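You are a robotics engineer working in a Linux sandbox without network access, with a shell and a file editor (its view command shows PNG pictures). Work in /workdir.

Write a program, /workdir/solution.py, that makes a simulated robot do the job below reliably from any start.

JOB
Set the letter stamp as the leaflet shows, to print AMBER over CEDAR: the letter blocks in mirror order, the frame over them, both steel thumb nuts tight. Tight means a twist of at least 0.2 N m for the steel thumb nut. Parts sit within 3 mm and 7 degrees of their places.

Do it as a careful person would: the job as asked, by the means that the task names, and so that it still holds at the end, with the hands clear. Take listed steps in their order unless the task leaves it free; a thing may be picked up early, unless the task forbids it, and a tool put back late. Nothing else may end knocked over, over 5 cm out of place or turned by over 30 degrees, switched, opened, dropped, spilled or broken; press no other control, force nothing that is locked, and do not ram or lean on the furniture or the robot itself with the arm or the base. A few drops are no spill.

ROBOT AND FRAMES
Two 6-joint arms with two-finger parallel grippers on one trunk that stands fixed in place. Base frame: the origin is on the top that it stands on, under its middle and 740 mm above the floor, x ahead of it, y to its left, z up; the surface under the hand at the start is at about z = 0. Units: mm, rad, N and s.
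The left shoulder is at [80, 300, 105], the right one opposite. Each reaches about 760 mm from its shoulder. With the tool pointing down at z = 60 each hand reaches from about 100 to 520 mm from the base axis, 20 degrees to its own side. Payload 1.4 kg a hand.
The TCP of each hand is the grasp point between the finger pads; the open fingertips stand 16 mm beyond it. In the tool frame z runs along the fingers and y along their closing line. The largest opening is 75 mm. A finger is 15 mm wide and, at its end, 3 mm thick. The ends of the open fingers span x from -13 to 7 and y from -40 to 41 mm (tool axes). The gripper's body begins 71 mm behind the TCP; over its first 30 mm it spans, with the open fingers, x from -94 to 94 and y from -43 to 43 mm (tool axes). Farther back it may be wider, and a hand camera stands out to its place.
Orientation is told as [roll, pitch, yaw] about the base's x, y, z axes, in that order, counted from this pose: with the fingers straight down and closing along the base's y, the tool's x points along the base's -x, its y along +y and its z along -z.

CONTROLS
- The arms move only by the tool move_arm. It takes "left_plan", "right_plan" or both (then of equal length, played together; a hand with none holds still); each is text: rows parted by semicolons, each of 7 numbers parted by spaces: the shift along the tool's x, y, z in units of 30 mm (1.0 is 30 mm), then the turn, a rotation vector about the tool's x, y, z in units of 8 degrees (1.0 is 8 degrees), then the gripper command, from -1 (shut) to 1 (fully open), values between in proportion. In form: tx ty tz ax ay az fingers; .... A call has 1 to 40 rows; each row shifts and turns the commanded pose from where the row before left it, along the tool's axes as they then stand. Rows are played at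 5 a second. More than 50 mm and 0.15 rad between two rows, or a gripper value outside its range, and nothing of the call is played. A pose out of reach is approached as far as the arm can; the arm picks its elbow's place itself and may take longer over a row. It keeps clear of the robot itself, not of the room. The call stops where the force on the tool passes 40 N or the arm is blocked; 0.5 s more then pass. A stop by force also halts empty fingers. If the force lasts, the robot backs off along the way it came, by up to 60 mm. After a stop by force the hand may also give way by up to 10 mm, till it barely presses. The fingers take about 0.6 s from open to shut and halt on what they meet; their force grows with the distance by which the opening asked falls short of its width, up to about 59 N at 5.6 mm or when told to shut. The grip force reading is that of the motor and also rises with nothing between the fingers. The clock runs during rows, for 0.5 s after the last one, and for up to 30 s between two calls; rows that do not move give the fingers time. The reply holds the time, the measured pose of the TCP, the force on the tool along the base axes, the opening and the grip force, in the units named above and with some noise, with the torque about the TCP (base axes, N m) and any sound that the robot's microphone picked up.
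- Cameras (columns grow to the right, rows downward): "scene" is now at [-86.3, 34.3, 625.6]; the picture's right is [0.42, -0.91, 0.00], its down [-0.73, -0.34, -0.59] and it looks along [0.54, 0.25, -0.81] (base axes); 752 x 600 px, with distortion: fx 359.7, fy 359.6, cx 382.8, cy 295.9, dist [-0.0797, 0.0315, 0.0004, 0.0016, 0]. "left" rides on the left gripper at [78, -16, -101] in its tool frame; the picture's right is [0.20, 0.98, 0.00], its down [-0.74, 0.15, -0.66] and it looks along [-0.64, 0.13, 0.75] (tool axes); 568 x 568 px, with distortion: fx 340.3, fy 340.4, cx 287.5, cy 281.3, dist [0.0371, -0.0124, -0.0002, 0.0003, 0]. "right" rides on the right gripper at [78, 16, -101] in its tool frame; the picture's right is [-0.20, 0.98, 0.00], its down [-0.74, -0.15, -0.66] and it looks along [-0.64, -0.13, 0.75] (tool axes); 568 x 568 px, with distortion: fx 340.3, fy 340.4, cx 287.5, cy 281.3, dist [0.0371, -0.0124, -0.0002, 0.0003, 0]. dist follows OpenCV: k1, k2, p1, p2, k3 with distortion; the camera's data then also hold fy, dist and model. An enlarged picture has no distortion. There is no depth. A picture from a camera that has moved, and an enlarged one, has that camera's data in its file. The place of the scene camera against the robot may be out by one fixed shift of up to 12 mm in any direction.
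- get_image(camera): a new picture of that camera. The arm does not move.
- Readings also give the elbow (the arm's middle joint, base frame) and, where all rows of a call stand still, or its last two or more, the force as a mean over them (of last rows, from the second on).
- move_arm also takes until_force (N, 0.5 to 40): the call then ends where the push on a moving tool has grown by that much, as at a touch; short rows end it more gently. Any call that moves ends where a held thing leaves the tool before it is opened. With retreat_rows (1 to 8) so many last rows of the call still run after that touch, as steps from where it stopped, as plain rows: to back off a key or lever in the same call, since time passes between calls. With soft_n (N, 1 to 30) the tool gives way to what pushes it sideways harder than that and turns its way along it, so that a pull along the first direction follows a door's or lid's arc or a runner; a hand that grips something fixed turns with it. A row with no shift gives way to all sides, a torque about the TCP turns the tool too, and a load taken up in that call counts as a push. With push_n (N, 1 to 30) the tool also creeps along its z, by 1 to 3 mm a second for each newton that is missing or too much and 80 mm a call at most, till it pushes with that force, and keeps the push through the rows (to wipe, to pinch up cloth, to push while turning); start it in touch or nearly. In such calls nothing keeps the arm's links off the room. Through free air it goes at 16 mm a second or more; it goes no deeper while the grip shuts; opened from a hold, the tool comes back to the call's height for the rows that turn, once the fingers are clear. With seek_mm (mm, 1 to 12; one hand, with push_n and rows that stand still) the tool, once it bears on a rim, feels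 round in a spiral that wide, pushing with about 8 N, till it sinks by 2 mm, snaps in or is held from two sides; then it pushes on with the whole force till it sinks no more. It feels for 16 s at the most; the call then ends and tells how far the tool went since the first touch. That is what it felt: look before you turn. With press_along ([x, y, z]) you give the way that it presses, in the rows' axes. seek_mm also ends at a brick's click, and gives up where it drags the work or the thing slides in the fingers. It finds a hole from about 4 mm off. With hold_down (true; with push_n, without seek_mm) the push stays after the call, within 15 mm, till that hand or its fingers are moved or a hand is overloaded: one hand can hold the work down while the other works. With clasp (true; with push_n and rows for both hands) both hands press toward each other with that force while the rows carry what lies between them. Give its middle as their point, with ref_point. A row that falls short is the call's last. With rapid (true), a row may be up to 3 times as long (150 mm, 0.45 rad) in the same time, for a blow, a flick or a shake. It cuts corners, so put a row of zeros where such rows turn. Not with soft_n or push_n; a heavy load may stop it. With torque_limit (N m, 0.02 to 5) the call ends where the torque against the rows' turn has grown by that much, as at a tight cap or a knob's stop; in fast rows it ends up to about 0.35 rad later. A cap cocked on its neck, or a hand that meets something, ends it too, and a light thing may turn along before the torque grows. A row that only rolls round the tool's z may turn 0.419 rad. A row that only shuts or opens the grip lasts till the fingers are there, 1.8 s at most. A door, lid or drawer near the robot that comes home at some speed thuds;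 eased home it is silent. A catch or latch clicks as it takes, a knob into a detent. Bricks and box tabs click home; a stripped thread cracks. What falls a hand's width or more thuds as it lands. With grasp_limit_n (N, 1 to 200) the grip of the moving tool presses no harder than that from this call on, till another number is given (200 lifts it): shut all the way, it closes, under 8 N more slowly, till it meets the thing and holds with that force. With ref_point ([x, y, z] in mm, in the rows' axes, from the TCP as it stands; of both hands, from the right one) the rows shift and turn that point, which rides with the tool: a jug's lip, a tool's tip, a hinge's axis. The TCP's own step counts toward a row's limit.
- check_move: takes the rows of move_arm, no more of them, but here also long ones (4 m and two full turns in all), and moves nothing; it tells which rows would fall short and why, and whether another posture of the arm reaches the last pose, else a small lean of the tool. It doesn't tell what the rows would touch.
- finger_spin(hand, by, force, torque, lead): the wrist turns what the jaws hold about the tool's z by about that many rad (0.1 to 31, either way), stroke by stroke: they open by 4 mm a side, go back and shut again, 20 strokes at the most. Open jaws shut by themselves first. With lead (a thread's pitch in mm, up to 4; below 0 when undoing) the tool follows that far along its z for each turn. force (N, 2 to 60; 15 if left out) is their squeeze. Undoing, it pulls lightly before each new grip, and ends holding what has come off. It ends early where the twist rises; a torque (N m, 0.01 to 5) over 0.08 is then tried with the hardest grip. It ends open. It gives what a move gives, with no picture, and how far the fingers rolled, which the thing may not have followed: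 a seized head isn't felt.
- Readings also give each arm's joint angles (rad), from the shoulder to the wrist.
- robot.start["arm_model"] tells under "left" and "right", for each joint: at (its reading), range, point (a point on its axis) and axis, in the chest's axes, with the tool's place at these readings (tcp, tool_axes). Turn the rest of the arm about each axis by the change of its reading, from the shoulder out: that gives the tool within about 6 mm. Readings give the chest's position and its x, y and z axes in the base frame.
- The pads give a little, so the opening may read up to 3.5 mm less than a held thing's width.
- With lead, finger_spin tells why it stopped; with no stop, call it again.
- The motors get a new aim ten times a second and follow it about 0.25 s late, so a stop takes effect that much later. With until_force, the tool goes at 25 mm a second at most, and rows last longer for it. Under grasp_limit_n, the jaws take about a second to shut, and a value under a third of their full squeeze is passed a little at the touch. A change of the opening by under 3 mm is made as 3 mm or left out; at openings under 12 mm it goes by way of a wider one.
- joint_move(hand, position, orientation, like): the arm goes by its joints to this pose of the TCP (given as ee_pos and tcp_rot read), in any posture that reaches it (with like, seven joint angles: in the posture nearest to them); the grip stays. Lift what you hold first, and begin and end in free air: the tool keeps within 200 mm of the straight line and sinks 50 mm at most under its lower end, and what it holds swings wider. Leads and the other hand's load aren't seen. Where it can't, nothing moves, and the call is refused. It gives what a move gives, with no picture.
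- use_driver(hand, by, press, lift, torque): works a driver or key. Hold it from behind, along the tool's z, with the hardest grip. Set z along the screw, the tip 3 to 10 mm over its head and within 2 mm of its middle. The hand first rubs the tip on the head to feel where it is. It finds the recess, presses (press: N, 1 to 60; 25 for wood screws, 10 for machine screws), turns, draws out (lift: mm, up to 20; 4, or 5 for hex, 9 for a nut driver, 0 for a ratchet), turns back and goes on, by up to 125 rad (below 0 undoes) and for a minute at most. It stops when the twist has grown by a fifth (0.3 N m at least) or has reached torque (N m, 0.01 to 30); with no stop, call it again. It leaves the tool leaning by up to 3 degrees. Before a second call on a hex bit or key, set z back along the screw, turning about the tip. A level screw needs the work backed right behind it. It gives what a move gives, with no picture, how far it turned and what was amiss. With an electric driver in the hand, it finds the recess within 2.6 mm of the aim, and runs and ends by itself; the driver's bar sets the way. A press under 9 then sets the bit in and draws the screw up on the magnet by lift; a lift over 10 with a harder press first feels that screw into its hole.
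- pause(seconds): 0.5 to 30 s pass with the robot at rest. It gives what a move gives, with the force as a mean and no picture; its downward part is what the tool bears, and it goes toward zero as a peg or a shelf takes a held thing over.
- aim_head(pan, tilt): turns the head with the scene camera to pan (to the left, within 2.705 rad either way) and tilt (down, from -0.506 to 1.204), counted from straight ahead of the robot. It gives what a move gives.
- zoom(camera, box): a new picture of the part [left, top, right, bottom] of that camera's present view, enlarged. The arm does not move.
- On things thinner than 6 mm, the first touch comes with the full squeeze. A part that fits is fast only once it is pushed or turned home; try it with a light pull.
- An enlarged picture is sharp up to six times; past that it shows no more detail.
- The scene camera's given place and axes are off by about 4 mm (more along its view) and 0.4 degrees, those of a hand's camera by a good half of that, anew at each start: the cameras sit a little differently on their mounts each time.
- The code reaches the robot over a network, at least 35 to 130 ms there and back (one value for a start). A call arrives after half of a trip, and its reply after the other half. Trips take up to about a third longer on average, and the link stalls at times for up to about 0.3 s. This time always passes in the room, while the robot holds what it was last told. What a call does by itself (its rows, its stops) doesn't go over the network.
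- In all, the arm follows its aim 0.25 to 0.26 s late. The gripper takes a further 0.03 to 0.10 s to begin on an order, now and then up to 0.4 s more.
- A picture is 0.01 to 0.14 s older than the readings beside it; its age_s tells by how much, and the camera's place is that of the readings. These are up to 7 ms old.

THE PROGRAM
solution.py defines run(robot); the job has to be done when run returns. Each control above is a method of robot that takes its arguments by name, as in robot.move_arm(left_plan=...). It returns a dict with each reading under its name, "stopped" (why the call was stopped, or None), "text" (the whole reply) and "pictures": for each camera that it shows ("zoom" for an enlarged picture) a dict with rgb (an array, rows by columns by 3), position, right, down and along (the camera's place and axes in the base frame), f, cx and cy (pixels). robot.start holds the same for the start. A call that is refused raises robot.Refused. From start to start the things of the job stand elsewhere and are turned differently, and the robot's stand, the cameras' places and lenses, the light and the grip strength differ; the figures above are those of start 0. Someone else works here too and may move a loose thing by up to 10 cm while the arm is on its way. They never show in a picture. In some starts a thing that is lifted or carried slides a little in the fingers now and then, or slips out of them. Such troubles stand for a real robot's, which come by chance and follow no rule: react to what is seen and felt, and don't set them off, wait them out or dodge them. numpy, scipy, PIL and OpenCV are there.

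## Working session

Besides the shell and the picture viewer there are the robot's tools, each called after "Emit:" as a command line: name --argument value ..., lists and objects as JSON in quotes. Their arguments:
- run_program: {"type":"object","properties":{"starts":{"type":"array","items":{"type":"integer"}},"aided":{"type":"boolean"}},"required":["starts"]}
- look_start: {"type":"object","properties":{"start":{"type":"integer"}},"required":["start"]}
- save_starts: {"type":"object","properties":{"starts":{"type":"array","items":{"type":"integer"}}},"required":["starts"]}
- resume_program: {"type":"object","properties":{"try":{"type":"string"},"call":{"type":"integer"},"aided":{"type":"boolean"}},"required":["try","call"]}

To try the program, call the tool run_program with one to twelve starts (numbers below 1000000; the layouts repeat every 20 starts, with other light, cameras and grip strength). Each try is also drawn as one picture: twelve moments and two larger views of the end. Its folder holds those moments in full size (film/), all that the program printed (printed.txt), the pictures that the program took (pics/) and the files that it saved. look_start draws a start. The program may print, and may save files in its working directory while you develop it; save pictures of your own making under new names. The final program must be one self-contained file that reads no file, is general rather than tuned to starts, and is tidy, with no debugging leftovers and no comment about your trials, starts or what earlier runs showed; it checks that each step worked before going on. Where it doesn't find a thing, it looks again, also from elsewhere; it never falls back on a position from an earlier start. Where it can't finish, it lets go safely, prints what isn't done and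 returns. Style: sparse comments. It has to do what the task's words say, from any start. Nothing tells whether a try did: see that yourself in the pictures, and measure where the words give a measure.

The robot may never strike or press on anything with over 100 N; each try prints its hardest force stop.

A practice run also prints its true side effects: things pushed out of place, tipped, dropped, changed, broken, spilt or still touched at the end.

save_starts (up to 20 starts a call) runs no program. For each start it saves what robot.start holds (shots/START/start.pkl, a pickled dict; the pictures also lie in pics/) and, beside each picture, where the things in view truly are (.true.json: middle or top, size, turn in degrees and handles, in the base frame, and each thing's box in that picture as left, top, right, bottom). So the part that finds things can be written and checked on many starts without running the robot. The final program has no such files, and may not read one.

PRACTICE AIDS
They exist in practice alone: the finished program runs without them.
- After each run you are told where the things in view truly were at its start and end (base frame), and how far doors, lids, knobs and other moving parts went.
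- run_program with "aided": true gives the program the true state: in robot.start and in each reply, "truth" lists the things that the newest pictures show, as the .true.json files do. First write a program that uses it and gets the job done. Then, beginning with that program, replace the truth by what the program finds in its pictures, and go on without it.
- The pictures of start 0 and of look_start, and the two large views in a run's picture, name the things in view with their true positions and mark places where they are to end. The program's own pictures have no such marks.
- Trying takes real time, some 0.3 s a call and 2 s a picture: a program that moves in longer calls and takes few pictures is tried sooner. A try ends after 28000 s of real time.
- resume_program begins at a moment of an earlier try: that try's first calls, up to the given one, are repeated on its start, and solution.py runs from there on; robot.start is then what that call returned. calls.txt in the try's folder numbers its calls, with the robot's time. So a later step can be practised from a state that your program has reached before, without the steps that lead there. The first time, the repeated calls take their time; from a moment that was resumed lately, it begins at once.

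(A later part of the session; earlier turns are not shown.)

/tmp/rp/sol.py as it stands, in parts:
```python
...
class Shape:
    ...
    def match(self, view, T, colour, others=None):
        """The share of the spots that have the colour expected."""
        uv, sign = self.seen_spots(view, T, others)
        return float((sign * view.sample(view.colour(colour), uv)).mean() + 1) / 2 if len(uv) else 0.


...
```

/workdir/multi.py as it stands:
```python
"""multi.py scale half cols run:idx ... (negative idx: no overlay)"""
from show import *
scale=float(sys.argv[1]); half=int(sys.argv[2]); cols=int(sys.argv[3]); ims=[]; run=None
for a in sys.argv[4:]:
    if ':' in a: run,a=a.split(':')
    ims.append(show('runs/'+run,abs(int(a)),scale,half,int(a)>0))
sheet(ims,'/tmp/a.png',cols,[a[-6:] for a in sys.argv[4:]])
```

```bash
cd /workdir && cat > ex.sh <<'E'
#!/bin/sh
# ex.sh run from to : log lines of these calls
awk -v a=$2 -v b=$3 '{ if (match($0,/\[[0-9]+\]/) && RSTART<4) n=substr($0,RSTART+1,RLENGTH-2)+0; else if ($1 ~ /^(TAKE|SET|PRINT|DOWN|TIGHT|STOP)$/) n=$2+0; if (n>=a && n<=b) print }' runs/$1/dev.txt | grep -v "\] seat .* True" | sed 's/array//g; s/np.float64//g; s/  */ /g; s/(the readings.*//; s/([(]*\[/[/g; s/\[ /[/g' | cut -c1-${4:-130}
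E
chmod +x ex.sh; ./ex.sh 025_start31 0 125 | head -120
```

```text
fingers left True [1.07 0.11 -2.03 0.03 -0. -0.04]
fingers right True [-2.26 0.93 1.93 -0.2 0.04 0.11]
 [8] sight head tray [1.48, 1.6 , -0.99, 0.2 , -0.18, -1.29]), 0.91, 196) 0.2
 [9] sight head holder [-4.98, -1.49, 4.85, 0.55, 0.3 , 0.63]), 0.89, 403) 0.4
 [9] orient True -77.3135865850287
 [9] seat 0 R False [0.11 -0.31 0.06 0.16 0.07 -0.33] 0.56 82 -0.11
 [9] seat 1 E False [-0.27 -0.17 -1.17 0.07 -0.27 0.31] 0.66 81 0.03
 [9] seat 2 B False [-0.06 -0.1 -0.3 0.06 -0.1 0.01] 0.62 81 -0.14
 [9] seat 3 M False [-0.13 0.16 -0.34 0. -0.07 0.24] 0.62 98 -0.03
 [9] seat 4 A False [-0.32 0.46 -0.9 -0.52 -0.3 0.02] 0.66 76 0.12
 [9] seat 5 R False [0.06 -0.39 -0.18 0.27 0.06 0.11] 0.64 84 0.04
 [9] seat 6 A False [0.17 -0.13 0.46 0.03 0.09 0.2 ] 0.64 85 0.14
 [9] seat 7 D False [-0.16 0.15 -0.4 -0.14 -0.1 0.6 ] 0.67 80 -0.13
 [9] seat 8 E False [-0.23 0.28 -0.58 -0.15 -0.12 0.29] 0.59 85 0.16
 [9] seat 9 C False [-0.02 0.42 0.13 -0.29 0.03 -0.31] 0.64 78 -0.19
 [10] gather fALKBCPAML {'R': 2, 'E': 2, 'D': 1, 'nut': 2}
 [11] gather fALKBCPAMLnnRTDEER {}
 survey frame(444.1,-8.6,32.6,-88) A(397.1,12.6,6.2,-87) L(352.6,11.1,6.2,-88) K(351.0,53.2,6.2,-89) B(398.8,-29.8,6.2,-88) C(400.
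TAKE 11 R right lean 14
 [13] sight right tray [-0.27, 5.99, 4.23, 1.17, -1.04, -0.33]), 0.72, 424) 8.8
 [15] sight right tray None 0.5
PRINT 15 Looking again: the tray is not where it was
 [23] sight head tray [0.45, -0.28, -0.57, -0.06, -0.02, 0. ]), 0.89, 209) 0.2
 [24] sight head holder [-0.52, 0.1 , 1.61, 0.08, 0.07, 0.01]), 0.89, 443) 0.3
 [24] seat 0 R False [0.07 -0.32 -0.11 0.03 0.02 0.3 ] 0.56 82 -0.08
 [24] seat 1 E False [-0.15 -0.42 -0.91 0.29 -0.16 0.1 ] 0.58 84 -0.09
 [24] seat 2 B False [-0.07 -0.2 -0.41 0.24 -0.1 -0.43] 0.59 81 -0.14
 [24] seat 3 M False [-0.11 0.09 -0.32 0.04 -0.06 0.02] 0.64 97 -0.03
 [24] seat 4 A False [-0.01 0.44 0.28 -0.54 -0.01 -0.24] 0.6 76 0.14
 [24] seat 5 R False [0.02 -0.27 -0.21 0.04 -0.01 0.19] 0.59 84 0.02
 [24] seat 6 A False [0.13 -0.1 0.42 -0.03 0.05 0.56] 0.56 77 0.13
 [24] seat 7 D False [0.06 0.01 0.22 -0.07 0.09 -0.14] 0.64 81 -0.12
 [24] seat 8 E False [-0.01 0.35 0.24 -0.28 -0.01 0.27] 0.68 85 -0.15
 [24] seat 9 C False [-0.32 0.53 -0.78 -0.49 -0.27 -0.07] 0.59 78 -0.25
 [25] gather fLACABPKMALK {'R': 2, 'E': 2, 'D': 1, 'nut': 2}
 [26] gather fLACABPKMALKnnTERRDEL {}
 survey frame(441.5,-11.0,32.6,92) L(349.9,10.8,6.2,-88) A(392.9,54.2,6.2,-89) C(397.7,-72.5,6.2,-88) A(394.4,12.2,6.2,-87) B(396.
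TAKE 26 R right lean 7
 [28] sight right tray [-0.5 , 0.78, -1.08, 0.12, -0.25, 0.26]), 0.67, 413) 0.7
 [30] sight right tray None 0.5
PRINT 30 Looking again: the tray is not where it was
 [38] sight head tray [-0.46, 0.34, -1.11, -0.02, 0.03, -0.03]), 0.92, 211) 0.2
 [39] sight head holder [-0.41, 0.48, 0.9 , 0.01, -0. , 0.01]), 0.9, 451) 0.3
 [39] seat 0 R False [-0.09 -0.11 -0.36 0.05 -0.09 0.28] 0.63 83 -0.02
 [39] seat 1 E False [-0.14 0.01 -0.41 0.12 -0.15 0.03] 0.62 85 -0.16
 [39] seat 2 B False [-0.04 0. -0.14 0.23 -0. -0.39] 0.6 84 -0.15
 [39] seat 3 M False [-0.07 0.46 0.03 -0.33 -0.03 -0.27] 0.55 99 -0.03
 [39] seat 4 A False [0.11 0.51 0.52 -0.4 0.18 -0.31] 0.55 86 0.16
 [39] seat 5 R False [0.13 -0.24 0.27 0.29 0.12 -0.01] 0.61 84 0.02
 [39] seat 7 D False [-0.01 0.33 0.23 -0.14 -0.02 -0.38] 0.55 82 -0.13
 [40] gather fLACAKPBMKL {'R': 2, 'E': 2, 'D': 1, 'nut': 2}
 [41] gather fLACAKPBMKLnnDTRERE {}
 survey frame(440.7,-8.8,32.6,-88) L(349.2,10.5,6.2,-88) A(393.8,11.8,6.2,-88) C(396.9,-72.8,6.2,-88) A(392.2,53.9,6.2,-88) K(347.
TAKE 41 R left lean 21
 [43] sight left tray [2.42, -19.81, 9.06, -3.37, -1.61, -1.29]), 0.82, 436) 17.6
 [45] sight left tray [-0.05, -0.93, -1.3 , -0.16, -0.17, 0.11]), 0.84, 347) 0.1
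 [45] find R [0.1 -0.14 0. 0. 0. -1.13] 0.7
 [45] settled [0.94 -0.1 -0.9 -0.37 -0.04 -1.18]
 [47] grip 14.2 True
 [48] sight left tray [-0.38, 0.08, -0.17, 0.03, 0.04, -0.07]), 0.82, 331) 0.1
 [49] in_hand R standing [-0.58 -0.02 0.14 0.03 0.05 0.04] 0.95 59
 [52] sight left holder [-1. , -1.4 , -1.23, 0.24, 0.08, 0.11]), 0.91, 163) 0.2
 [53] sight left holder [0.12, 0.17, 0.19, 0.16, -0.07, 0.02]), 0.96, 237) 0.1
 [53] in_hand R [0.16 -0.06 -0.13 0.01 0.26 -0.01] 0.93 59
 [55] sight left holder [-0.51, -0.44, 0.03, 0.03, 0.06, -0.01]), 0.95, 246) 0.1
 [55] in_hand R [0.2 -0.13 -0.17 0.02 0.36 -0.03] 0.94 59
 [57] sight left holder [0.17, 0.14, -0.11, 0.02, -0.02, 0.05]), 0.94, 243) 0.1
 [57] in_hand R [0.23 -0.17 -0.21 0.03 0.39 -0.05] 0.93 60
 [59] sight left holder [-0.08, 0.12, -0.04, -0.01, 0.02, 0. ]), 0.95, 245) 0.1
 [59] in_hand R [0.27 -0.18 -0.28 0.03 0.39 -0.08] 0.95 59
 [61] sight left holder [-0.06, -0.1 , 0.01, 0.01, 0. , -0.01]), 0.94, 245) 0.1
 [61] in_hand R [0.3 -0.19 -0.32 0.04 0.38 -0.1 ] 0.93 60
 [61] settled [-0.07 0.13 -0.26 -0.12 -0.05 -0.16]
 [63] sight left holder [-0.59, -0.34, -0.14, 0.03, 0.02, -0.07]), 0.9, 266) 0.1
 [63] in_hand R [0.33 -0.22 -0.39 0.05 0.35 -0.12] 0.92 35
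 try [-0.14 -0.04 -0.26] [-0.12 -0.05 -0.15] -> [0.4 0.04 5.8 ] [0.03 -0.06 -0.08] [0.1, 0.3, 0.9]
 [66] sight left holder [-0.34, -0.89, 0.33, 0.04, -0.03, -0.18]), 0.95, 253) 0.1
SET 66 R
TAKE 66 E right lean 7
 [69] sight right tray [-0.76, 0.29, -2.37, -0.04, -0.12, -0.03]), 0.68, 387) 0.6
 [71] sight right tray [0.42, 0.66, 0.51, 0.4 , -0.12, 0.02]), 0.65, 315) 0.6
 [71] find E [0.66 -1.57 0. 0. 0. 3.2 ] 0.8
 [73] sight right tray [-0.15, 0.5 , -0.01, 0.12, -0. , 0.01]), 0.67, 319) 0.5
 [73] find E [-0.2 -0.15 0. -0. 0. -0.35] 0.7
 [75] sight right tray [0.14, -0.18, -0. , 0.09, -0.01, -0.02]), 0.69, 327) 0.5
 [75] find E [0.12 0.06 -0. -0. -0. 0.65] 0.8
 [77] sight right tray [0.01, -0.06, -0.03, 0.09, -0.06, 0.04]), 0.7, 331) 0.6
 [77] find E [0.01 0.03 0. -0. 0. -0.74] 0.8
 [77] settled [-1.21 -0.31 -0.47 -0.01 0.12 -0.91]
 [79] grip 14.2 True
 [80] sight right tray [-0.11, 0.95, 0.19, 0.09, -0.15, 0.09]), 0.65, 295) 0.5
 [81] in_hand E standing [-0.55 -0.33 -0.17 -0.02 0.12 0.06] 0.88 56
 [84] sight right holder [4.47, 0.55, 4.83, 0.48, -0.03, 0.07]), 0.92, 186) 0.0
 [85] sight right holder [-0.17, 0.05, 0.19, 0.17, 0.17, 0.01]), 0.98, 291) 0.1
 [85] in_hand E [1.53 0.13 -0.88 -0.02 2.13 0.01] 0.89 58
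 [87] sight right holder [0.63, 0.77, 0.48, 0.14, 0.15, -0.01]), 0.97, 307) 0.1
 [87] in_hand E [1.14 0.16 -1.02 -0.04 1.26 0.01] 0.94 56
 [89] sight right holder [-0.72, -0.08, -0.2 , 0.01, 0.07, 0.07]), 0.97, 302) 0.1
 [89] in_hand E [1.06 0.2 -0.95 -0.07 1. 0.01] 0.9 57
 [91] sight right holder [0.13, 0.15, 0.21, 0.04, 0.04, 0.03]), 0.98, 306) 0.1
 [91] in_hand E [0.99 0.18 -1.02 -0.08 0.78 0.01] 0.89 55
 [93] sight right holder [0.6 , -0.05, 0.3 , 0.06, 0.02, -0.03]), 0.98, 307) 0.1
 [93] in_hand E [1.01 0.16 -1.07 -0.09 0.71 0. ] 0.89 55
 [95] sight right holder [-0.15, -0.14, 0.1 , 0.03, 0.06, 0.01]), 0.98, 301) 0.1
 [95] in_hand E [1.03 0.19 -1.03 -0.1 0.75 0.02] 0.88 55
 [95] settled [-0.39 -0.38 -1.35 0.14 0.02 -0.02]
 [97] sight right holder [0.45, 0.19, -0.35, -0.01, 0.02, -0.02]), 0.98, 318) 0.1
 [97] in_hand E [0.97 0.19 -1.11 -0.09 0.59 0.01] 0.83 36
 try [0.28 -0.46 -1.35] [0.14 0.02 -0.02] -> [-0.41 -0.4 5.88] [-0.09 -0.19 -0.04] [0.8, 1.6, 0.4]
 [100] sight right holder [0.11, -0.12, 0.38, 0.03, 0.05, 0.03]), 0.95, 315) 0.1
SET 100 E
TAKE 100 B right lean 7
 [102] sight right tray [-0.21, -2.73, -3.68, -0.09, 0.22, 0.08]), 0.69, 514) 0.8
 [102] find B [0.24 0.13 0.01 0. 0. 1.03] 0.8
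 [104] sight right tray [-0.48, 0.74, 0.13, 0.02, 0.09, 0.02]), 0.67, 512) 0.7
 [104] find B [-0.05 0.13 0. 0. -0. 0.26] 0.8
 [104] settled [0.95 0.05 0.78 -0.02 -0.08 0.03]
 [106] grip 12.1 True
 [107] sight right tray [-0.07, -0.08, 0.04, 0.14, -0.16, 0.06]), 0.69, 475) 0.6
 [108] in_hand B standing [-0.6 -0.2 -0.17 -0.02 0.09 -0.04] 0.86 69
```

```bash
cd /workdir && sed -i 's/grep -v "\\] seat .\* True"/grep -v "\\] seat [0-9] "/' ex.sh && python multi.py 1.3 0 2 025_start31:28 102 && echo ok
```

```text
ok
```

View /tmp/a.png

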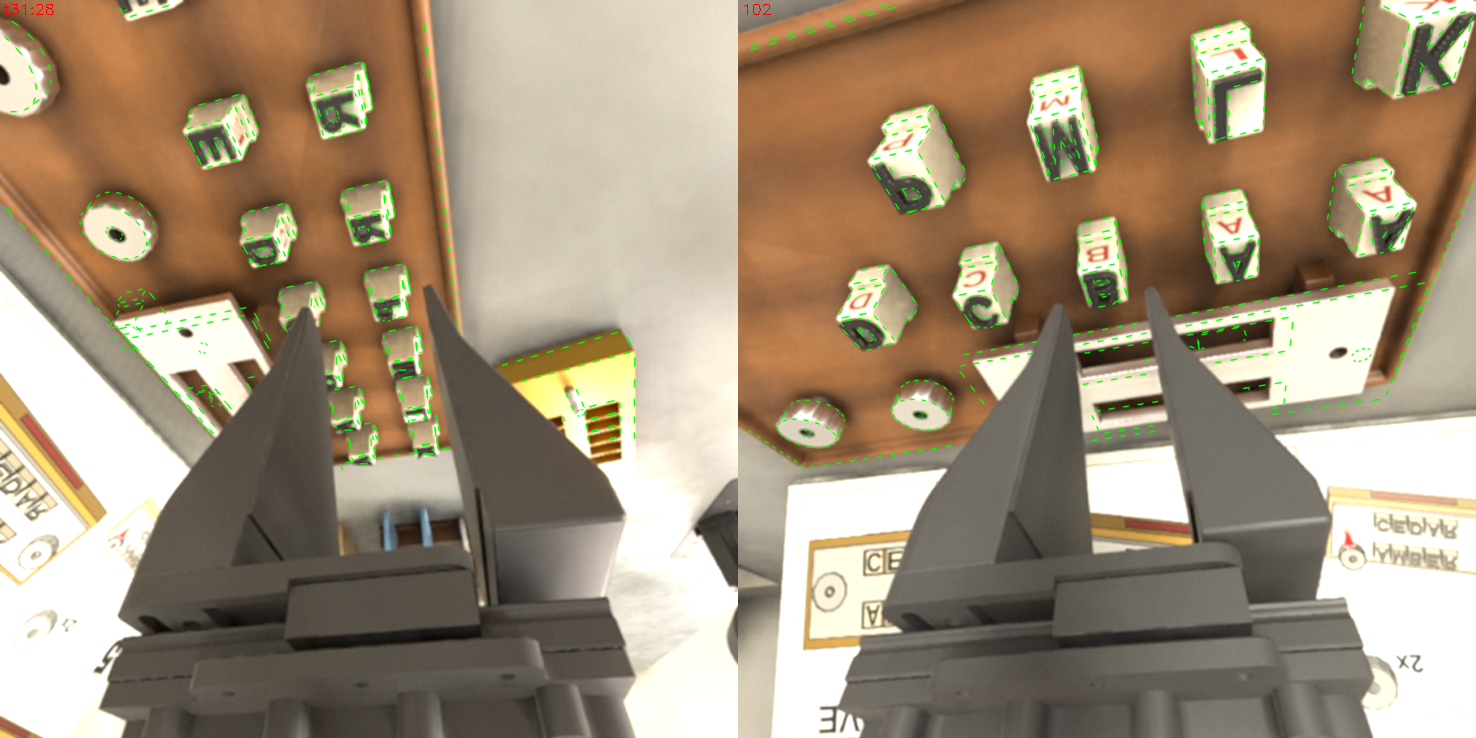

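```bash
cd /workdir && grep -o "survey frame([^)]*)" runs/025_start*/dev.txt | cut -c6-70 | tr '\n' ' '; echo; ./ex.sh 025_start30 52 55; ./ex.sh 025_start30 66 91 | tail -22; ./ex.sh 025_start30 262 285
```

```text
025_start28/dev.txt:survey frame(423.0,206.4,18.2,87) 025_start29/dev.txt:survey frame(405.0,222.6,18.2,-89) 025_start30/dev.txt:survey frame(446.7,40.7,18.2,86) 025_start31/dev.txt:survey frame(444.1,-8.6,32.6,-88) 025_start31/dev.txt:survey frame(441.5,-11.0,32.6,92) 025_start31/dev.txt:survey frame(440.7,-8.8,32.6,-88) 
 [53] sight right tray [-0.67, 1.83, 2.28, 0.24, -0.01, 0.02]), 0.95, 349) 0.1
 [53] find B [0.02 0.01 0. 0. 0. 1.66] 0.7
 [55] sight right tray [-0.06, 0.27, 0.37, 0.06, -0.02, 0. ]), 0.97, 376) 0.1
PRINT 55 Looking again: the letter B is not where it was
 [70] find B [-0.06 -0.07 0. 0. 0. 1.08] 0.8
 [72] sight right tray [-0.14, 0.06, -0.02, 0. , 0.08, 0.03]), 0.93, 377) 0.1
 [72] find B [-0.05 0.01 0. -0. -0. -0.22] 0.7
 [72] settled [-0.2 -0.48 -1.78 -0.1 0.2 -0.42]
 [74] grip 14.1 True
 [75] sight right tray [-0.24, 0.11, -0.01, 0.06, -0.09, 0. ]), 0.97, 320) 0.1
 [76] in_hand B standing [-0.11 0.07 0.13 -0.02 0.03 0.18] 0.94 71
 [79] sight right holder [0.79, -0.54, -0.15, 0.09, 0.18, 0.02]), 0.99, 170) 0.0
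 [80] sight right holder [-0.21, 0.03, -0.02, 0.05, 0.24, -0.01]), 1.0, 277) 0.1
 [80] in_hand B [0.09 -0. -0.07 -0.04 0.2 0.01] 0.89 70
 [82] sight right holder [-0.29, 0.22, -0.04, 0.07, 0.17, 0.01]), 0.99, 280) 0.1
 [82] in_hand B [0.17 0.07 -0.16 -0.08 0.3 0.04] 0.97 70
 [84] sight right holder [-0.55, 0.17, -0.17, -0.02, 0.09, 0.06]), 0.99, 280) 0.1
 [84] in_hand B [0.24 0.11 -0.27 -0.13 0.3 0.07] 0.96 70
 [86] sight right holder [0.25, -0. , -0.02, 0.01, 0.04, -0.03]), 0.99, 280) 0.1
 [86] in_hand B [0.31 0.14 -0.39 -0.17 0.28 0.09] 0.97 70
 [86] settled [0.23 -0.04 0.01 -0.12 -0.02 0.04]
 [88] sight right holder [-0.27, 0.14, 0.19, 0.01, 0.09, 0.01]), 0.99, 283) 0.1
 [88] in_hand B [0.3 0.15 -0.48 -0.18 0.15 0.08] 0.91 49
 try [0.21 0.1 0.01] [-0.12 -0.02 0.04] -> [-0.01 -0.01 5.94] [-0.2 -0.08 0. ] [-0.8, -0.9, 0.6]
 [91] sight right holder [0.66, -0.32, 0.27, 0.09, 0.07, -0.03]), 0.99, 311) 0.1
PRINT 91 Looking again: the letter B does not sit in its place
 [263] sight right tray [-0.18, 0. , 0.14, -0.1 , -0.07, -0.06]), 0.94, 99) 0.0
 [263] find frame [-0.02 -0.07 -0. -0. -0. 0.18] 0.2
 [263] settled [0.61 -0.11 0.08 -0.23 0.2 0.17]
 [265] grip 58.1 True
 [266] sight right tray [-0.47, 0.2 , 0.02, -0.04, 0.03, -0.05]), 0.92, 79) 0.0
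 [266] in_hand frame standing [-0.68 -0.06 0.81 -0.22 -0.17 0.48] 0.94 307
 [270] sight right holder [0.4 , -0.76, 0.32, 0.03, 0.06, 0.14]), 0.91, 45) 0.2
 [271] sight right holder [0.02, -0.01, 0.02, 0.03, 0.02, 0.02]), 0.9, 47) 0.1
 [271] in_hand frame [-0.18 -0.03 0.55 -0.32 -0.22 0.05] 0.97 305
 [273] sight right holder [0.08, -0.59, -0.14, 0.11, -0.02, -0.05]), 0.95, 61) 0.1
 [273] in_hand frame [-0.18 -0.02 0.61 -0.47 -0.21 0.08] 0.98 305
 [275] sight right holder [-0.12, 0.32, 0.32, 0.08, 0.05, 0.05]), 0.9, 84) 0.1
 [275] in_hand frame [-0.16 -0.01 0.55 -0.52 -0.2 0.09] 0.98 305
 [277] sight right holder [0.14, -0.18, -0.19, -0.02, -0.05, -0. ]), 0.89, 64) 0.1
 [277] in_hand frame [-0.17 -0.02 0.56 -0.57 -0.21 0.1 ] 0.98 305
 [279] sight right holder [-0.06, 0.3 , 0.02, 0.02, 0. , -0.03]), 0.92, 76) 0.1
 [279] in_hand frame [-0.15 -0.01 0.53 -0.59 -0.18 0.11] 0.98 305
 [279] settled [-0.06 0.51 2.18 0.06 -0. -0.1 ]
 [281] sight right holder [0.14, -0.06, 0.12, -0.04, 0.01, -0.01]), 0.9, 70) 0.1
 [281] in_hand frame [-0.14 0.01 0.51 -0.56 -0.19 0.09] 0.96 305
 try [-0.33 0.39 2.18] [0.06 -0. -0.1 ] -> [-0.21 -0.19 6.61] [0.07 -0.02 -0.1 ] [0.1, -1.0, -0.4]
 [285] sight right holder [-0.36, -0.14, -0.26, 0.14, -0.27, 0.12]), 0.81, 168) 0.1
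 [285] seat 10 frame False [-1.07 0.63 4.84 -0.33 -0.38 0.08] 0.76 244 
PRINT 285 Looking again: the frame does not sit in its place
```

```bash
cd /workdir && grep -E "^\s+\[(91|285|324|360)\] seat" runs/025_start30/dev.txt; grep -E "try|TAKE" runs/025_start30/dev.txt | tail -22 | cut -c1-130; python multi.py 1.3 0 2 025_start30:281 285 -55 91 && echo ok
```

```text
  [91] seat 2 B False [ 0.14  0.1   0.34 -0.12  0.25 -0.18] 0.93 91 0.12
  [285] seat 10 frame False [-1.07  0.63  4.84 -0.33 -0.38  0.08] 0.76 244 
  [324] seat 10 frame False [ 0.04 -0.6   2.56  0.67  1.07  0.16] 0.97 277 
  [360] seat 10 frame False [ 0.39 -0.62  4.25  0.54 -0.    0.24] 0.97 279 
   try [ 0.01  0.25 -0.88] [ 0.22 -0.05  0.06] -> [ 0.19 -0.53  5.61] [ 0.34 -0.09  0.06] [0.6, 0.2, 0.5]
TAKE 167 A left lean 0
   try [ 0.48 -0.23 -1.27] [-0.48 -0.19  0.04] -> [ 0.43 -0.25  6.23] [-0.25 -0.05  0.02] [-0.8, 0.0, 0.0]
TAKE 184 D right lean 0
   try [-0.03 -0.44 -1.08] [-0.22  0.31 -0.14] -> [ 0.01 -0.23  5.36] [-0.06  0.13 -0.24] [-0.5, -0.7, 1.0]
TAKE 204 E right lean 0
   try [ 0.26 -0.01 -0.06] [0.13 0.08 0.26] -> [-0.53  0.48  5.8 ] [0.14 0.03 0.26] [-0.3, 0.2, 1.0]
TAKE 225 C right lean 7
   try [-0.1   0.03  0.15] [ 0.16 -0.08 -0.06] -> [-0.56  0.45  6.32] [ 0.34 -0.11 -0.05] [-0.9, -0.6, 0.1]
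TAKE 257 frame right lean 24
   try [-0.33  0.39  2.18] [ 0.06 -0.   -0.1 ] -> [-0.21 -0.19  6.61] [ 0.07 -0.02 -0.1 ] [0.1, -1.0, -0.4]
TAKE 300 frame right lean 12
   try [-0.48 -0.12 -0.71] [-0.17 -0.18 -0.03] -> [-0.55  0.25  8.15] [-0.08 -0.01 -0.12] [-0.4, -0.3, -0.6]
TAKE 336 frame right lean 4
   try [ 0.06  0.17 -0.05] [-0.06  0.2  -0.2 ] -> [-0.26  0.3   8.66] [-0.24  0.21 -0.23] [-0.4, 0.7, 0.2]
TAKE 372 frame left lean 0
TAKE 388 frame right lean 4
   try [ 0.   -0.17 -0.19] [ 0.17 -0.03  0.09] -> [ 0.51 -0.71  8.28] [-0.04 -0.07  0.01] [-0.2, -0.6, 0.0]
TAKE 414 nut right lean 7
   try [ 0.34  0.34 -0.08] [ 0.01  0.26 -0.08] -> [-0.04  0.04  5.77] [ 0.54  0.71 -0.2 ] [0.3, 3.0, 5.5]
TAKE 658 nut right lean 0
   try [-0.07  0.28 -0.1 ] [0.26 0.23 0.18] -> [-0.42 -0.18  5.99] [0.5  0.6  0.16] [-1.1, 2.2, 4.2]
ok
```

View /tmp/a.png

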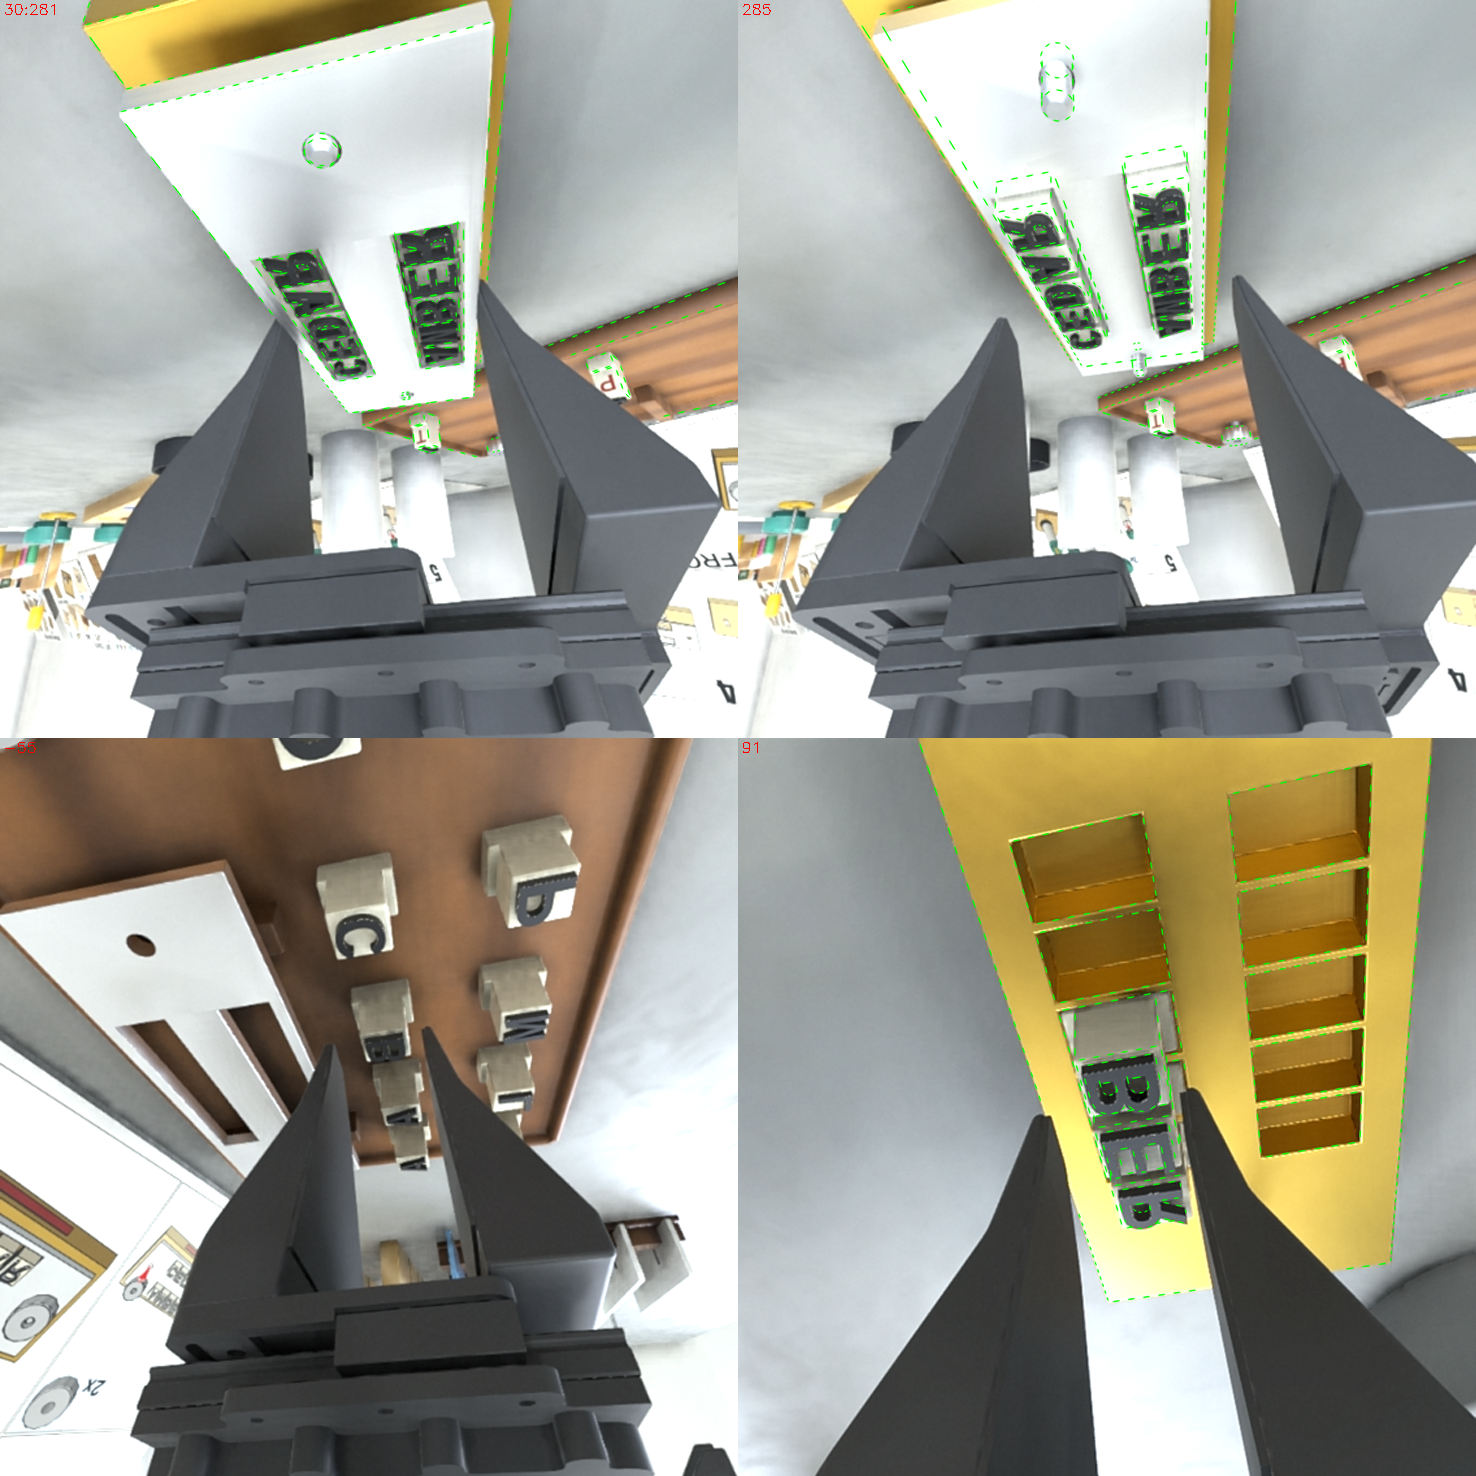

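```bash
cd /workdir && grep -o " frame([^)]*)" runs/025_start30/dev.txt | tr '\n' ' '; grep -h "seat 10" runs/02[45]_start2[689]/dev.txt runs/025_start30/dev.txt | cut -c1-90; echo; grep -E "stroke|twists|seat 1[12]" runs/025_start28/dev.txt | sed 's/  */ /g' | cut -c1-100 | awk 'NR<20 || NR%4==0 || NR>60'
```

```text
 frame(446.7,40.7,18.2,86)  frame(459.3,41.2,18.2,86)  frame(460.0,42.0,18.2,86)  frame(451.9,49.9,18.2,87)  frame(176.1,-23.1,21.0,-33)  frame(175.1,-24.2,20.4,-33)  frame(185.1,-20.8,12.0,-33)  frame(177.4,-23.1,21.0,-33)  frame(185.5,-14.0,21.0,-46)  frame(184.8,-13.6,21.0,-46)   [274] seat 10 frame True [ 0.49 -0.37  0.97 -0.15 -0.29 -0.07] 0.98 237 
  [560] seat 10 frame True [ 0.66 -0.27 -0.4   0.43  0.69  0.04] 0.91 289 
  [357] seat 10 frame True [-0.09  0.18  0.14  0.15  0.27  0.23] 0.96 287 
  [807] seat 10 frame True [-0.02  0.15  0.06  0.18  0.49  0.18] 0.99 273 
  [355] seat 10 frame True [ 0.48  0.4   0.96 -0.41 -0.2  -0.31] 0.93 256 
  [604] seat 10 frame True [-0.12  0.24  0.37 -0.11  0.17 -0.01] 0.98 318 
  [619] seat 10 frame True [-0.15  0.25  0.3  -0.15  0.29 -0.03] 0.99 308 
  [638] seat 10 frame True [-0.18  0.23  0.48 -0.1   0.25 -0.  ] 0.99 321 
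  [719] seat 10 frame True [-0.18  0.23  0.38 -0.1   0.42 -0.01] 0.99 318 
  [285] seat 10 frame False [-1.07  0.63  4.84 -0.33 -0.38  0.08] 0.76 244 
  [294] seat 10 frame False [ 1.69 -0.5   2.16 -0.3  -0.05  0.04] 0.84 367 
  [324] seat 10 frame False [ 0.04 -0.6   2.56  0.67  1.07  0.16] 0.97 277 
  [333] seat 10 frame False [ 1.02 -0.56  0.86  0.26  1.16  0.12] 0.85 333 
  [360] seat 10 frame False [ 0.39 -0.62  4.25  0.54 -0.    0.24] 0.97 279 
  [369] seat 10 frame False [ 1.48 -0.64  2.3   0.23 -0.53  0.22] 0.84 341 
  [385] seat 10 frame False [ 1.58 -0.78  1.91  0.43 -0.68  0.22] 0.89 341 
  [414] seat 10 frame True [-0.48 -0.04  0.35  0.1   0.34  0.04] 0.93 262 
  [745] seat 10 frame True [ 0.09 -0.08 -0.38 -0.49  0.33 -0.02] 0.98 262 
  [818] seat 10 frame True [ 0.1  -0.09 -0.38 -0.5   0.31 -0.04] 0.98 261 

 [385] seat 11 nut True [-0.12 -0.02 7.3 0.15 -0.49 0. ] 0.79 62 
 [397] stroke 163.54 None 33.63 [0.2, -1.5, 1.0] 0.07 24.2
 [402] stroke 163.54 None 33.22 [-2.2, -2.7, 6.0] 0.0 24.7
 [409] stroke 163.54 None 32.7 [-1.1, -2.3, 4.8] 0.07 24.5
 [416] stroke 163.54 None 32.27 [0.7, -2.3, -0.2] 0.01 24.5
 [421] stroke 163.54 None 31.8 [-1.8, -1.5, 1.2] 0.04 24.7
 [428] stroke 163.54 None 31.49 [-2.4, 1.1, -0.6] 0.02 24.2
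 [435] stroke 163.54 None 30.82 [0.2, -0.7, -0.1] 0.02 24.7
 [442] stroke 163.54 None 30.38 [0.5, -1.9, 1.0] -0.03 24.2
 [449] stroke 163.54 None 29.89 [-2.9, -1.7, 4.3] 0.04 24.7
 [456] stroke 163.54 None 29.45 [-0.3, -4.0, 0.9] 0.09 24.5
 [463] stroke 163.54 None 29.07 [-1.0, -2.3, -1.1] 0.03 24.5
 [470] stroke 163.54 None 28.61 [0.1, -0.6, 0.5] 0.03 24.7
 [477] stroke 163.54 None 28.1 [1.1, -3.1, -0.1] 0.06 24.0
 [484] stroke 163.54 stopped in row 8 (left hand): the torque 27.8 [1.2, 0.3, -0.2] -0.09 24.7
 [495] twists [0. 0.11 0.1 0.17 0.24 0.31 0.36 0.4 ]
 [517] seat 12 nut True [ 0.09 0.05 7.24 -0.34 0.14 0. ] 0.83 58 
 [525] stroke 43.54 None 33.83 [-1.6, -0.1, 0.2] 0.06 24.5
 [530] stroke 43.54 None 33.77 [0.0, 0.2, -0.3] 0.07 24.7
 [535] stroke 43.54 None 33.59 [-0.4, 0.0, 4.6] 0.03 24.2
 [555] stroke 43.54 None 33.1 [-1.3, 0.8, 4.2] 0.09 24.5
 [577] stroke 43.54 None 32.67 [-1.1, 0.6, -0.5] 0.04 24.7
 [597] stroke 43.54 None 32.25 [-0.8, -2.1, -1.0] 0.01 24.2
 [619] stroke 43.54 None 31.75 [-2.1, -0.9, -0.6] 0.06 24.5
 [639] stroke 43.54 None 31.34 [2.0, -0.1, 0.9] 0.02 24.7
 [659] stroke 43.54 None 30.8 [-0.9, 1.7, -0.1] 0.04 24.7
 [679] stroke 43.54 None 30.35 [-2.8, -0.8, -1.4] 0.05 24.2
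 [699] stroke 43.54 None 29.94 [-2.6, 1.0, 0.5] 0.08 24.7
 [719] stroke 43.54 None 29.45 [-1.8, -0.7, -0.6] 0.07 24.7
 [739] stroke 43.54 None 28.96 [-0.6, -0.3, 1.1] 0.04 24.2
 [744] stroke 43.54 None 28.96 [-1.9, 0.3, -0.4] 0.07 24.7
 [749] stroke 43.54 None 28.69 [-0.8, -1.0, 0.3] 0.08 24.2
 [754] stroke 43.54 None 28.69 [-3.2, 0.1, -0.4] 0.07 24.7
 [759] stroke 43.54 None 28.65 [-1.8, 0.9, -0.4] 0.03 24.5
 [764] stroke 43.54 None 28.43 [-0.2, -1.1, 0.7] 0.04 24.5
 [769] stroke 43.54 None 28.29 [-2.8, 2.0, 5.8] 0.04 24.7
 [774] stroke 43.54 None 28.17 [0.6, -0.6, -0.3] 0.0 24.2
 [779] stroke 43.54 stopped in row 6 (left hand): the torque 28.14 [-0.3, 0.7, 0.6] -0.07 24.7
 [796] twists [0. 0.18 0.22 0.2 0.23 0.17 0.09 0.15 0.18 0.22 0.27 0.34 0.38 0.41]
 [807] seat 11 nut True [-0.03 0.07 0.65 -0.19 0.02 0. ] 0.83 60 
 [807] seat 12 nut True [ 0.03 -0. 1.44 -0.16 0.16 -0. ] 0.78 62 
```

```bash
cd /workdir && grep -E "stroke|twists" runs/025_start29/dev.txt | sed 's/  */ /g' | cut -c1-100 | sed -n '12,17p;21,24p;30,33p'; ./ex.sh 025_start29 586 640 | grep -v seat; grep -o " holder([^)]*)" runs/025_start29/dev.txt | tr '\n' ' '
```

```text
 [477] stroke 163.54 None 28.35 [-1.2, -1.8, -0.9] 0.03 24.3
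 [486] stroke 163.54 None 28.02 [-1.5, 6.8, -9.0] -0.05 25.0
 [495] stroke 163.54 stopped in row 11 (left hand): the torqu 27.53 [0.0, 1.2, -1.8] -0.12 24.6
 [506] twists [0. 0.15 0.22 0.23 0.3 0.35 0.38 0.5 ]
 [549] stroke 163.54 None 32.82 [3.6, -0.8, -0.7] 0.01 24.3
 [556] stroke 163.54 None 32.28 [1.3, -1.0, -0.3] 0.0 25.0
 [578] stroke 163.54 None 30.45 [1.1, -1.9, 3.0] 0.03 24.6
 [585] stroke 163.54 None 29.84 [-1.0, -1.1, 1.8] 0.05 24.6
 [592] stroke 163.54 None 29.37 [-1.8, -0.9, 1.1] 0.02 24.3
 [654] stroke 118.54 None 28.73 [1.3, -0.2, -5.1] 0.1 24.3
 [690] stroke 118.54 None 26.81 [-0.2, -2.4, 5.0] 0.05 24.3
 [699] stroke 118.54 stopped in row 6 (left hand): the torque 26.35 [0.4, 1.0, -0.3] -0.1 24.3
 [708] twists [0. 0.15 0.26 0.31 0.39 0.41]
 [588] sight left holder [-0.05, -0.16, 0.13, 0.06, -0.17, -0.11]), 0.65, 301) 0.5
 [590] sight left holder [0.44, 0.08, -0.04, -0.01, -0.05, 0.07]), 0.66, 284) 0.6
 [591] grip 24.3 True
 [592] stroke 163.54 None 29.37 [-1.8, -0.9, 1.1] 0.02 24.3
 [595] sight left holder None 0.5
PRINT 595 Looking again: the holder is not where it was
 [603] sight head tray [-0.27, -0.27, 0.97, -0.04, -0.15, -0.02]), 0.93, 212) 0.2
 [604] sight head holder [1.46, 0.78, -0.53, 0.13, 0.02, -0.5 ]), 0.73, 736) 1.3
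 [605] gather REBMARADECfnnLKP {}
 [606] gather REBMARADECfnnLKPT {}
 survey R(206.2,3.2,12.0,102) E(203.1,18.5,12.0,102) B(200.0,33.8,12.0,102) M(196.8,49.2,12.0,102) A(193.7,64.5,12.0,102) R(239.6,
 [608] sight left holder [-0.22, 0.46, 1.47, -0.12, 0.14, 0.04]), 0.81, 386) 0.2
 [610] sight left holder None 0.6
PRINT 610 Looking again: the holder is not where it was
 [618] sight head tray [-1.69, -0.17, 0.14, -0.12, -0.16, 0.01]), 0.98, 201) 0.2
 [619] sight head holder [-2.25, 0.48, -0.24, 0.11, 0.05, 0.04]), 0.71, 730) 1.3
 [620] gather REBMARADECfnnLKP {}
 [621] gather REBMARADECfnnLKPT {}
 survey R(204.4,3.6,12.0,102) E(201.3,18.9,12.0,102) B(198.1,34.2,12.0,102) M(195.0,49.5,12.0,102) A(191.8,64.8,12.0,102) R(237.8,
 [623] sight left holder [1.81, -0.15, 1.09, -0.15, 0.09, 0. ]), 0.82, 362) 0.2
 [625] sight left holder [-0.03, -0.83, -0.93, -0.02, 0.07, -0.29]), 0.68, 323) 0.6
 [625] settled [-0.3 0.61 -4.54 0.39 1.36 0.47]
 [629] sight left holder None 0.6
PRINT 629 Looking again: the holder is not where it was
 [637] sight head tray [3.11, -0.16, 1.34, -0.07, -0.23, -0.16]), 0.97, 234) 0.2
 [638] sight head holder [1.34, 0.15, -0.26, 0.12, 0.04, -0.01]), 0.72, 759) 1.3
 [639] gather REBMARADECfnnKLP {}
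 [640] gather REBMARADECfnnKLPT {}
 survey R(206.9,3.1,12.0,102) E(203.8,18.4,12.0,102) B(200.6,33.7,12.0,102) M(197.5,49.0,12.0,102) A(194.4,64.3,12.0,102) R(240.3,
 holder(194.6,47.8,0.0,96)  holder(207.7,38.7,0.0,96)  holder(216.6,37.3,0.0,102)  holder(214.8,37.6,0.0,102)  holder(217.3,37.1,0.0,102)  holder(216.9,37.9,0.0,100) 
```

```bash
cd /workdir && grep -E "stroke|twists" runs/025_start30/dev.txt | sed 's/  */ /g' | cut -c1-100 | sed -n '1,2p;25,37p;41,44p'; ./ex.sh 025_start30 630 662 | grep -v seat; ./ex.sh 025_start30 722 750 | grep -v seat; grep -o " holder([^)]*)" runs/025_start30/dev.txt | tr '\n' ' '
```

```text
 [445] stroke 83.54 None 34.0 [0.6, 4.2, 0.2] 0.07 24.3
 [452] stroke 83.54 None 33.76 [-2.0, 3.8, -4.9] 0.07 24.7
 [623] stroke 83.54 None 28.59 [2.3, 6.0, -2.7] 0.09 24.7
 [630] stroke 83.54 None 28.37 [0.8, 4.6, -4.1] 0.09 24.3
 [637] stroke 83.54 stopped in row 4 (right hand): the torqu 28.12 [1.4, 2.1, 1.0] -0.15 24.3
 [656] twists [0. 0.18 0.28 0.3 0.27 0.24 0.2 0.13 0.15 0.14 0.18 0.23 0.41 0.41]
 [691] stroke 163.54 None 34.04 [2.5, 3.6, -4.7] 0.07 24.3
 [698] stroke 163.54 None 33.36 [0.3, 4.3, -9.1] 0.06 24.7
 [705] stroke 163.54 None 32.86 [0.1, 4.5, -9.6] 0.07 24.7
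 [712] stroke 163.54 None 32.35 [0.7, 3.6, -10.5] 0.08 24.3
 [719] stroke 163.54 None 32.1 [-0.1, 4.0, -10.9] 0.07 24.7
 [726] stroke 163.54 None 31.48 [0.6, 1.4, -8.9] 0.05 24.3
 [733] stroke 163.54 None 31.16 [-0.3, 0.0, -11.1] -0.02 24.7
 [759] stroke 163.54 None 30.59 [1.8, -2.0, 1.9] 0.03 24.7
 [764] stroke 163.54 None 30.39 [0.9, -4.2, 4.2] 0.05 23.9
 [788] stroke 163.54 None 28.57 [0.5, -5.3, 2.8] 0.07 24.3
 [793] stroke 163.54 stopped in row 10 (left hand): the torqu 28.25 [-2.4, 5.2, -0.1] -0.1 24.3
 [807] twists [0. 0.07 0.13 0.15 0.21 0.29 0.31 0.26 0.35 0.37 0.4 ]
 [630] stroke 83.54 None 28.37 [0.8, 4.6, -4.1] 0.09 24.3
 [633] sight right holder [1.35, 0.77, 0.83, -0.11, 0.06, -0.65]), 0.83, 347) 0.2
 [635] sight right holder [-0.31, 0.03, 0.07, 0.06, 0.03, -0.09]), 0.84, 304) 0.1
 [636] grip 24.3 True
 STOP 637 stopped in row 4 (right hand): the torque grew by the amount asked; the commanded pose is now the measured one clock: 12
 [637] stroke 83.54 stopped in row 4 (right hand): the torqu 28.12 [1.4, 2.1, 1.0] -0.15 24.3
 [640] sight right holder [0.69, 0.5 , 0.6 , -0. , -0.03, -0.55]), 0.86, 314) 0.2
 [642] sight right holder [0.09, 0.26, -0.02, -0.01, -0.02, -0.11]), 0.84, 300) 0.2
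 [643] grip 24.7 True
 [656] twists [0. 0.18 0.28 0.3 0.27 0.24 0.2 0.13 0.15 0.14 0.18 0.23 0.41 0.41]
TIGHT 658
TAKE 658 nut right lean 0
 [660] sight right tray [0.36, -0.34, -1.02, -0.14, -0.12, 0.1 ]), 0.85, 47) 0.1
 [660] find nut [-0.45 1.07 0. -0. -0. 0. ] 0.1
 [662] sight right tray [-0.03, 0.24, -0.38, -0.06, -0.01, 0.07]), 0.82, 48) 0.0
 [662] find nut [0.11 -0.08 0. 0. -0. 0. ] 0.0
 [662] settled [0.84 0.28 -0.2 0.14 -0.19 0.06]
 [722] sight right holder [2.94, -2.55, -1.96, 0.09, -0.19, -1.02]), 0.87, 378) 0.4
 [724] sight right holder [0.2 , -0.08, -0.68, 0.07, -0.1 , -0.06]), 0.77, 307) 0.1
 [725] grip 24.3 True
 [726] stroke 163.54 None 31.48 [0.6, 1.4, -8.9] 0.05 24.3
 [729] sight right holder [4.3 , -2.89, -2.15, 0.14, -0.32, -0.72]), 0.84, 372) 0.5
 [731] sight right holder [-0.3 , 0.01, -0.46, 0.07, -0.1 , 0.03]), 0.78, 306) 0.1
 [732] grip 24.7 True
 [733] stroke 163.54 None 31.16 [-0.3, 0.0, -11.1] -0.02 24.7
 [736] sight right holder [0.05, 1.27, -1.8 , 0.32, -0.09, -0.58]), 0.78, 362) 0.2
PRINT 736 Looking again: the nut is not on its stud
 [744] sight head tray [-0.06, -0.98, -0.1 , -0. , -0.08, -0.03]), 0.96, 211) 0.2
 [745] sight head holder [3.87, -3.25, 0.09, -0.02, 0.08, -0.82]), 0.93, 650) 0.3
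 [746] gather REBMARADECfnnLPK {}
 [747] gather REBMARADECfnnLPKT {}
 survey R(176.1,20.3,12.0,-46) E(186.9,9.1,12.0,-46) B(197.8,-2.1,12.0,-46) M(208.6,-13.4,12.0,-46) A(219.5,-24.6,12.0,-46) R(151.
 [749] sight left holder [0.65, 0.23, 0.04, -0.25, -0.08, 0.2 ]), 0.88, 363) 0.1
 holder(166.7,-23.5,0.0,-35)  holder(179.9,-25.8,0.0,-34)  holder(180.6,-24.9,0.0,-34)  holder(174.0,-23.0,0.0,-33)  holder(173.8,-22.7,0.0,-33)  holder(173.4,-23.8,0.0,-33)  holder(174.7,-22.8,0.0,-33)  holder(175.2,-22.3,0.0,-33)  holder(185.5,-14.0,0.0,-46)  holder(184.8,-13.6,0.0,-46) 
```

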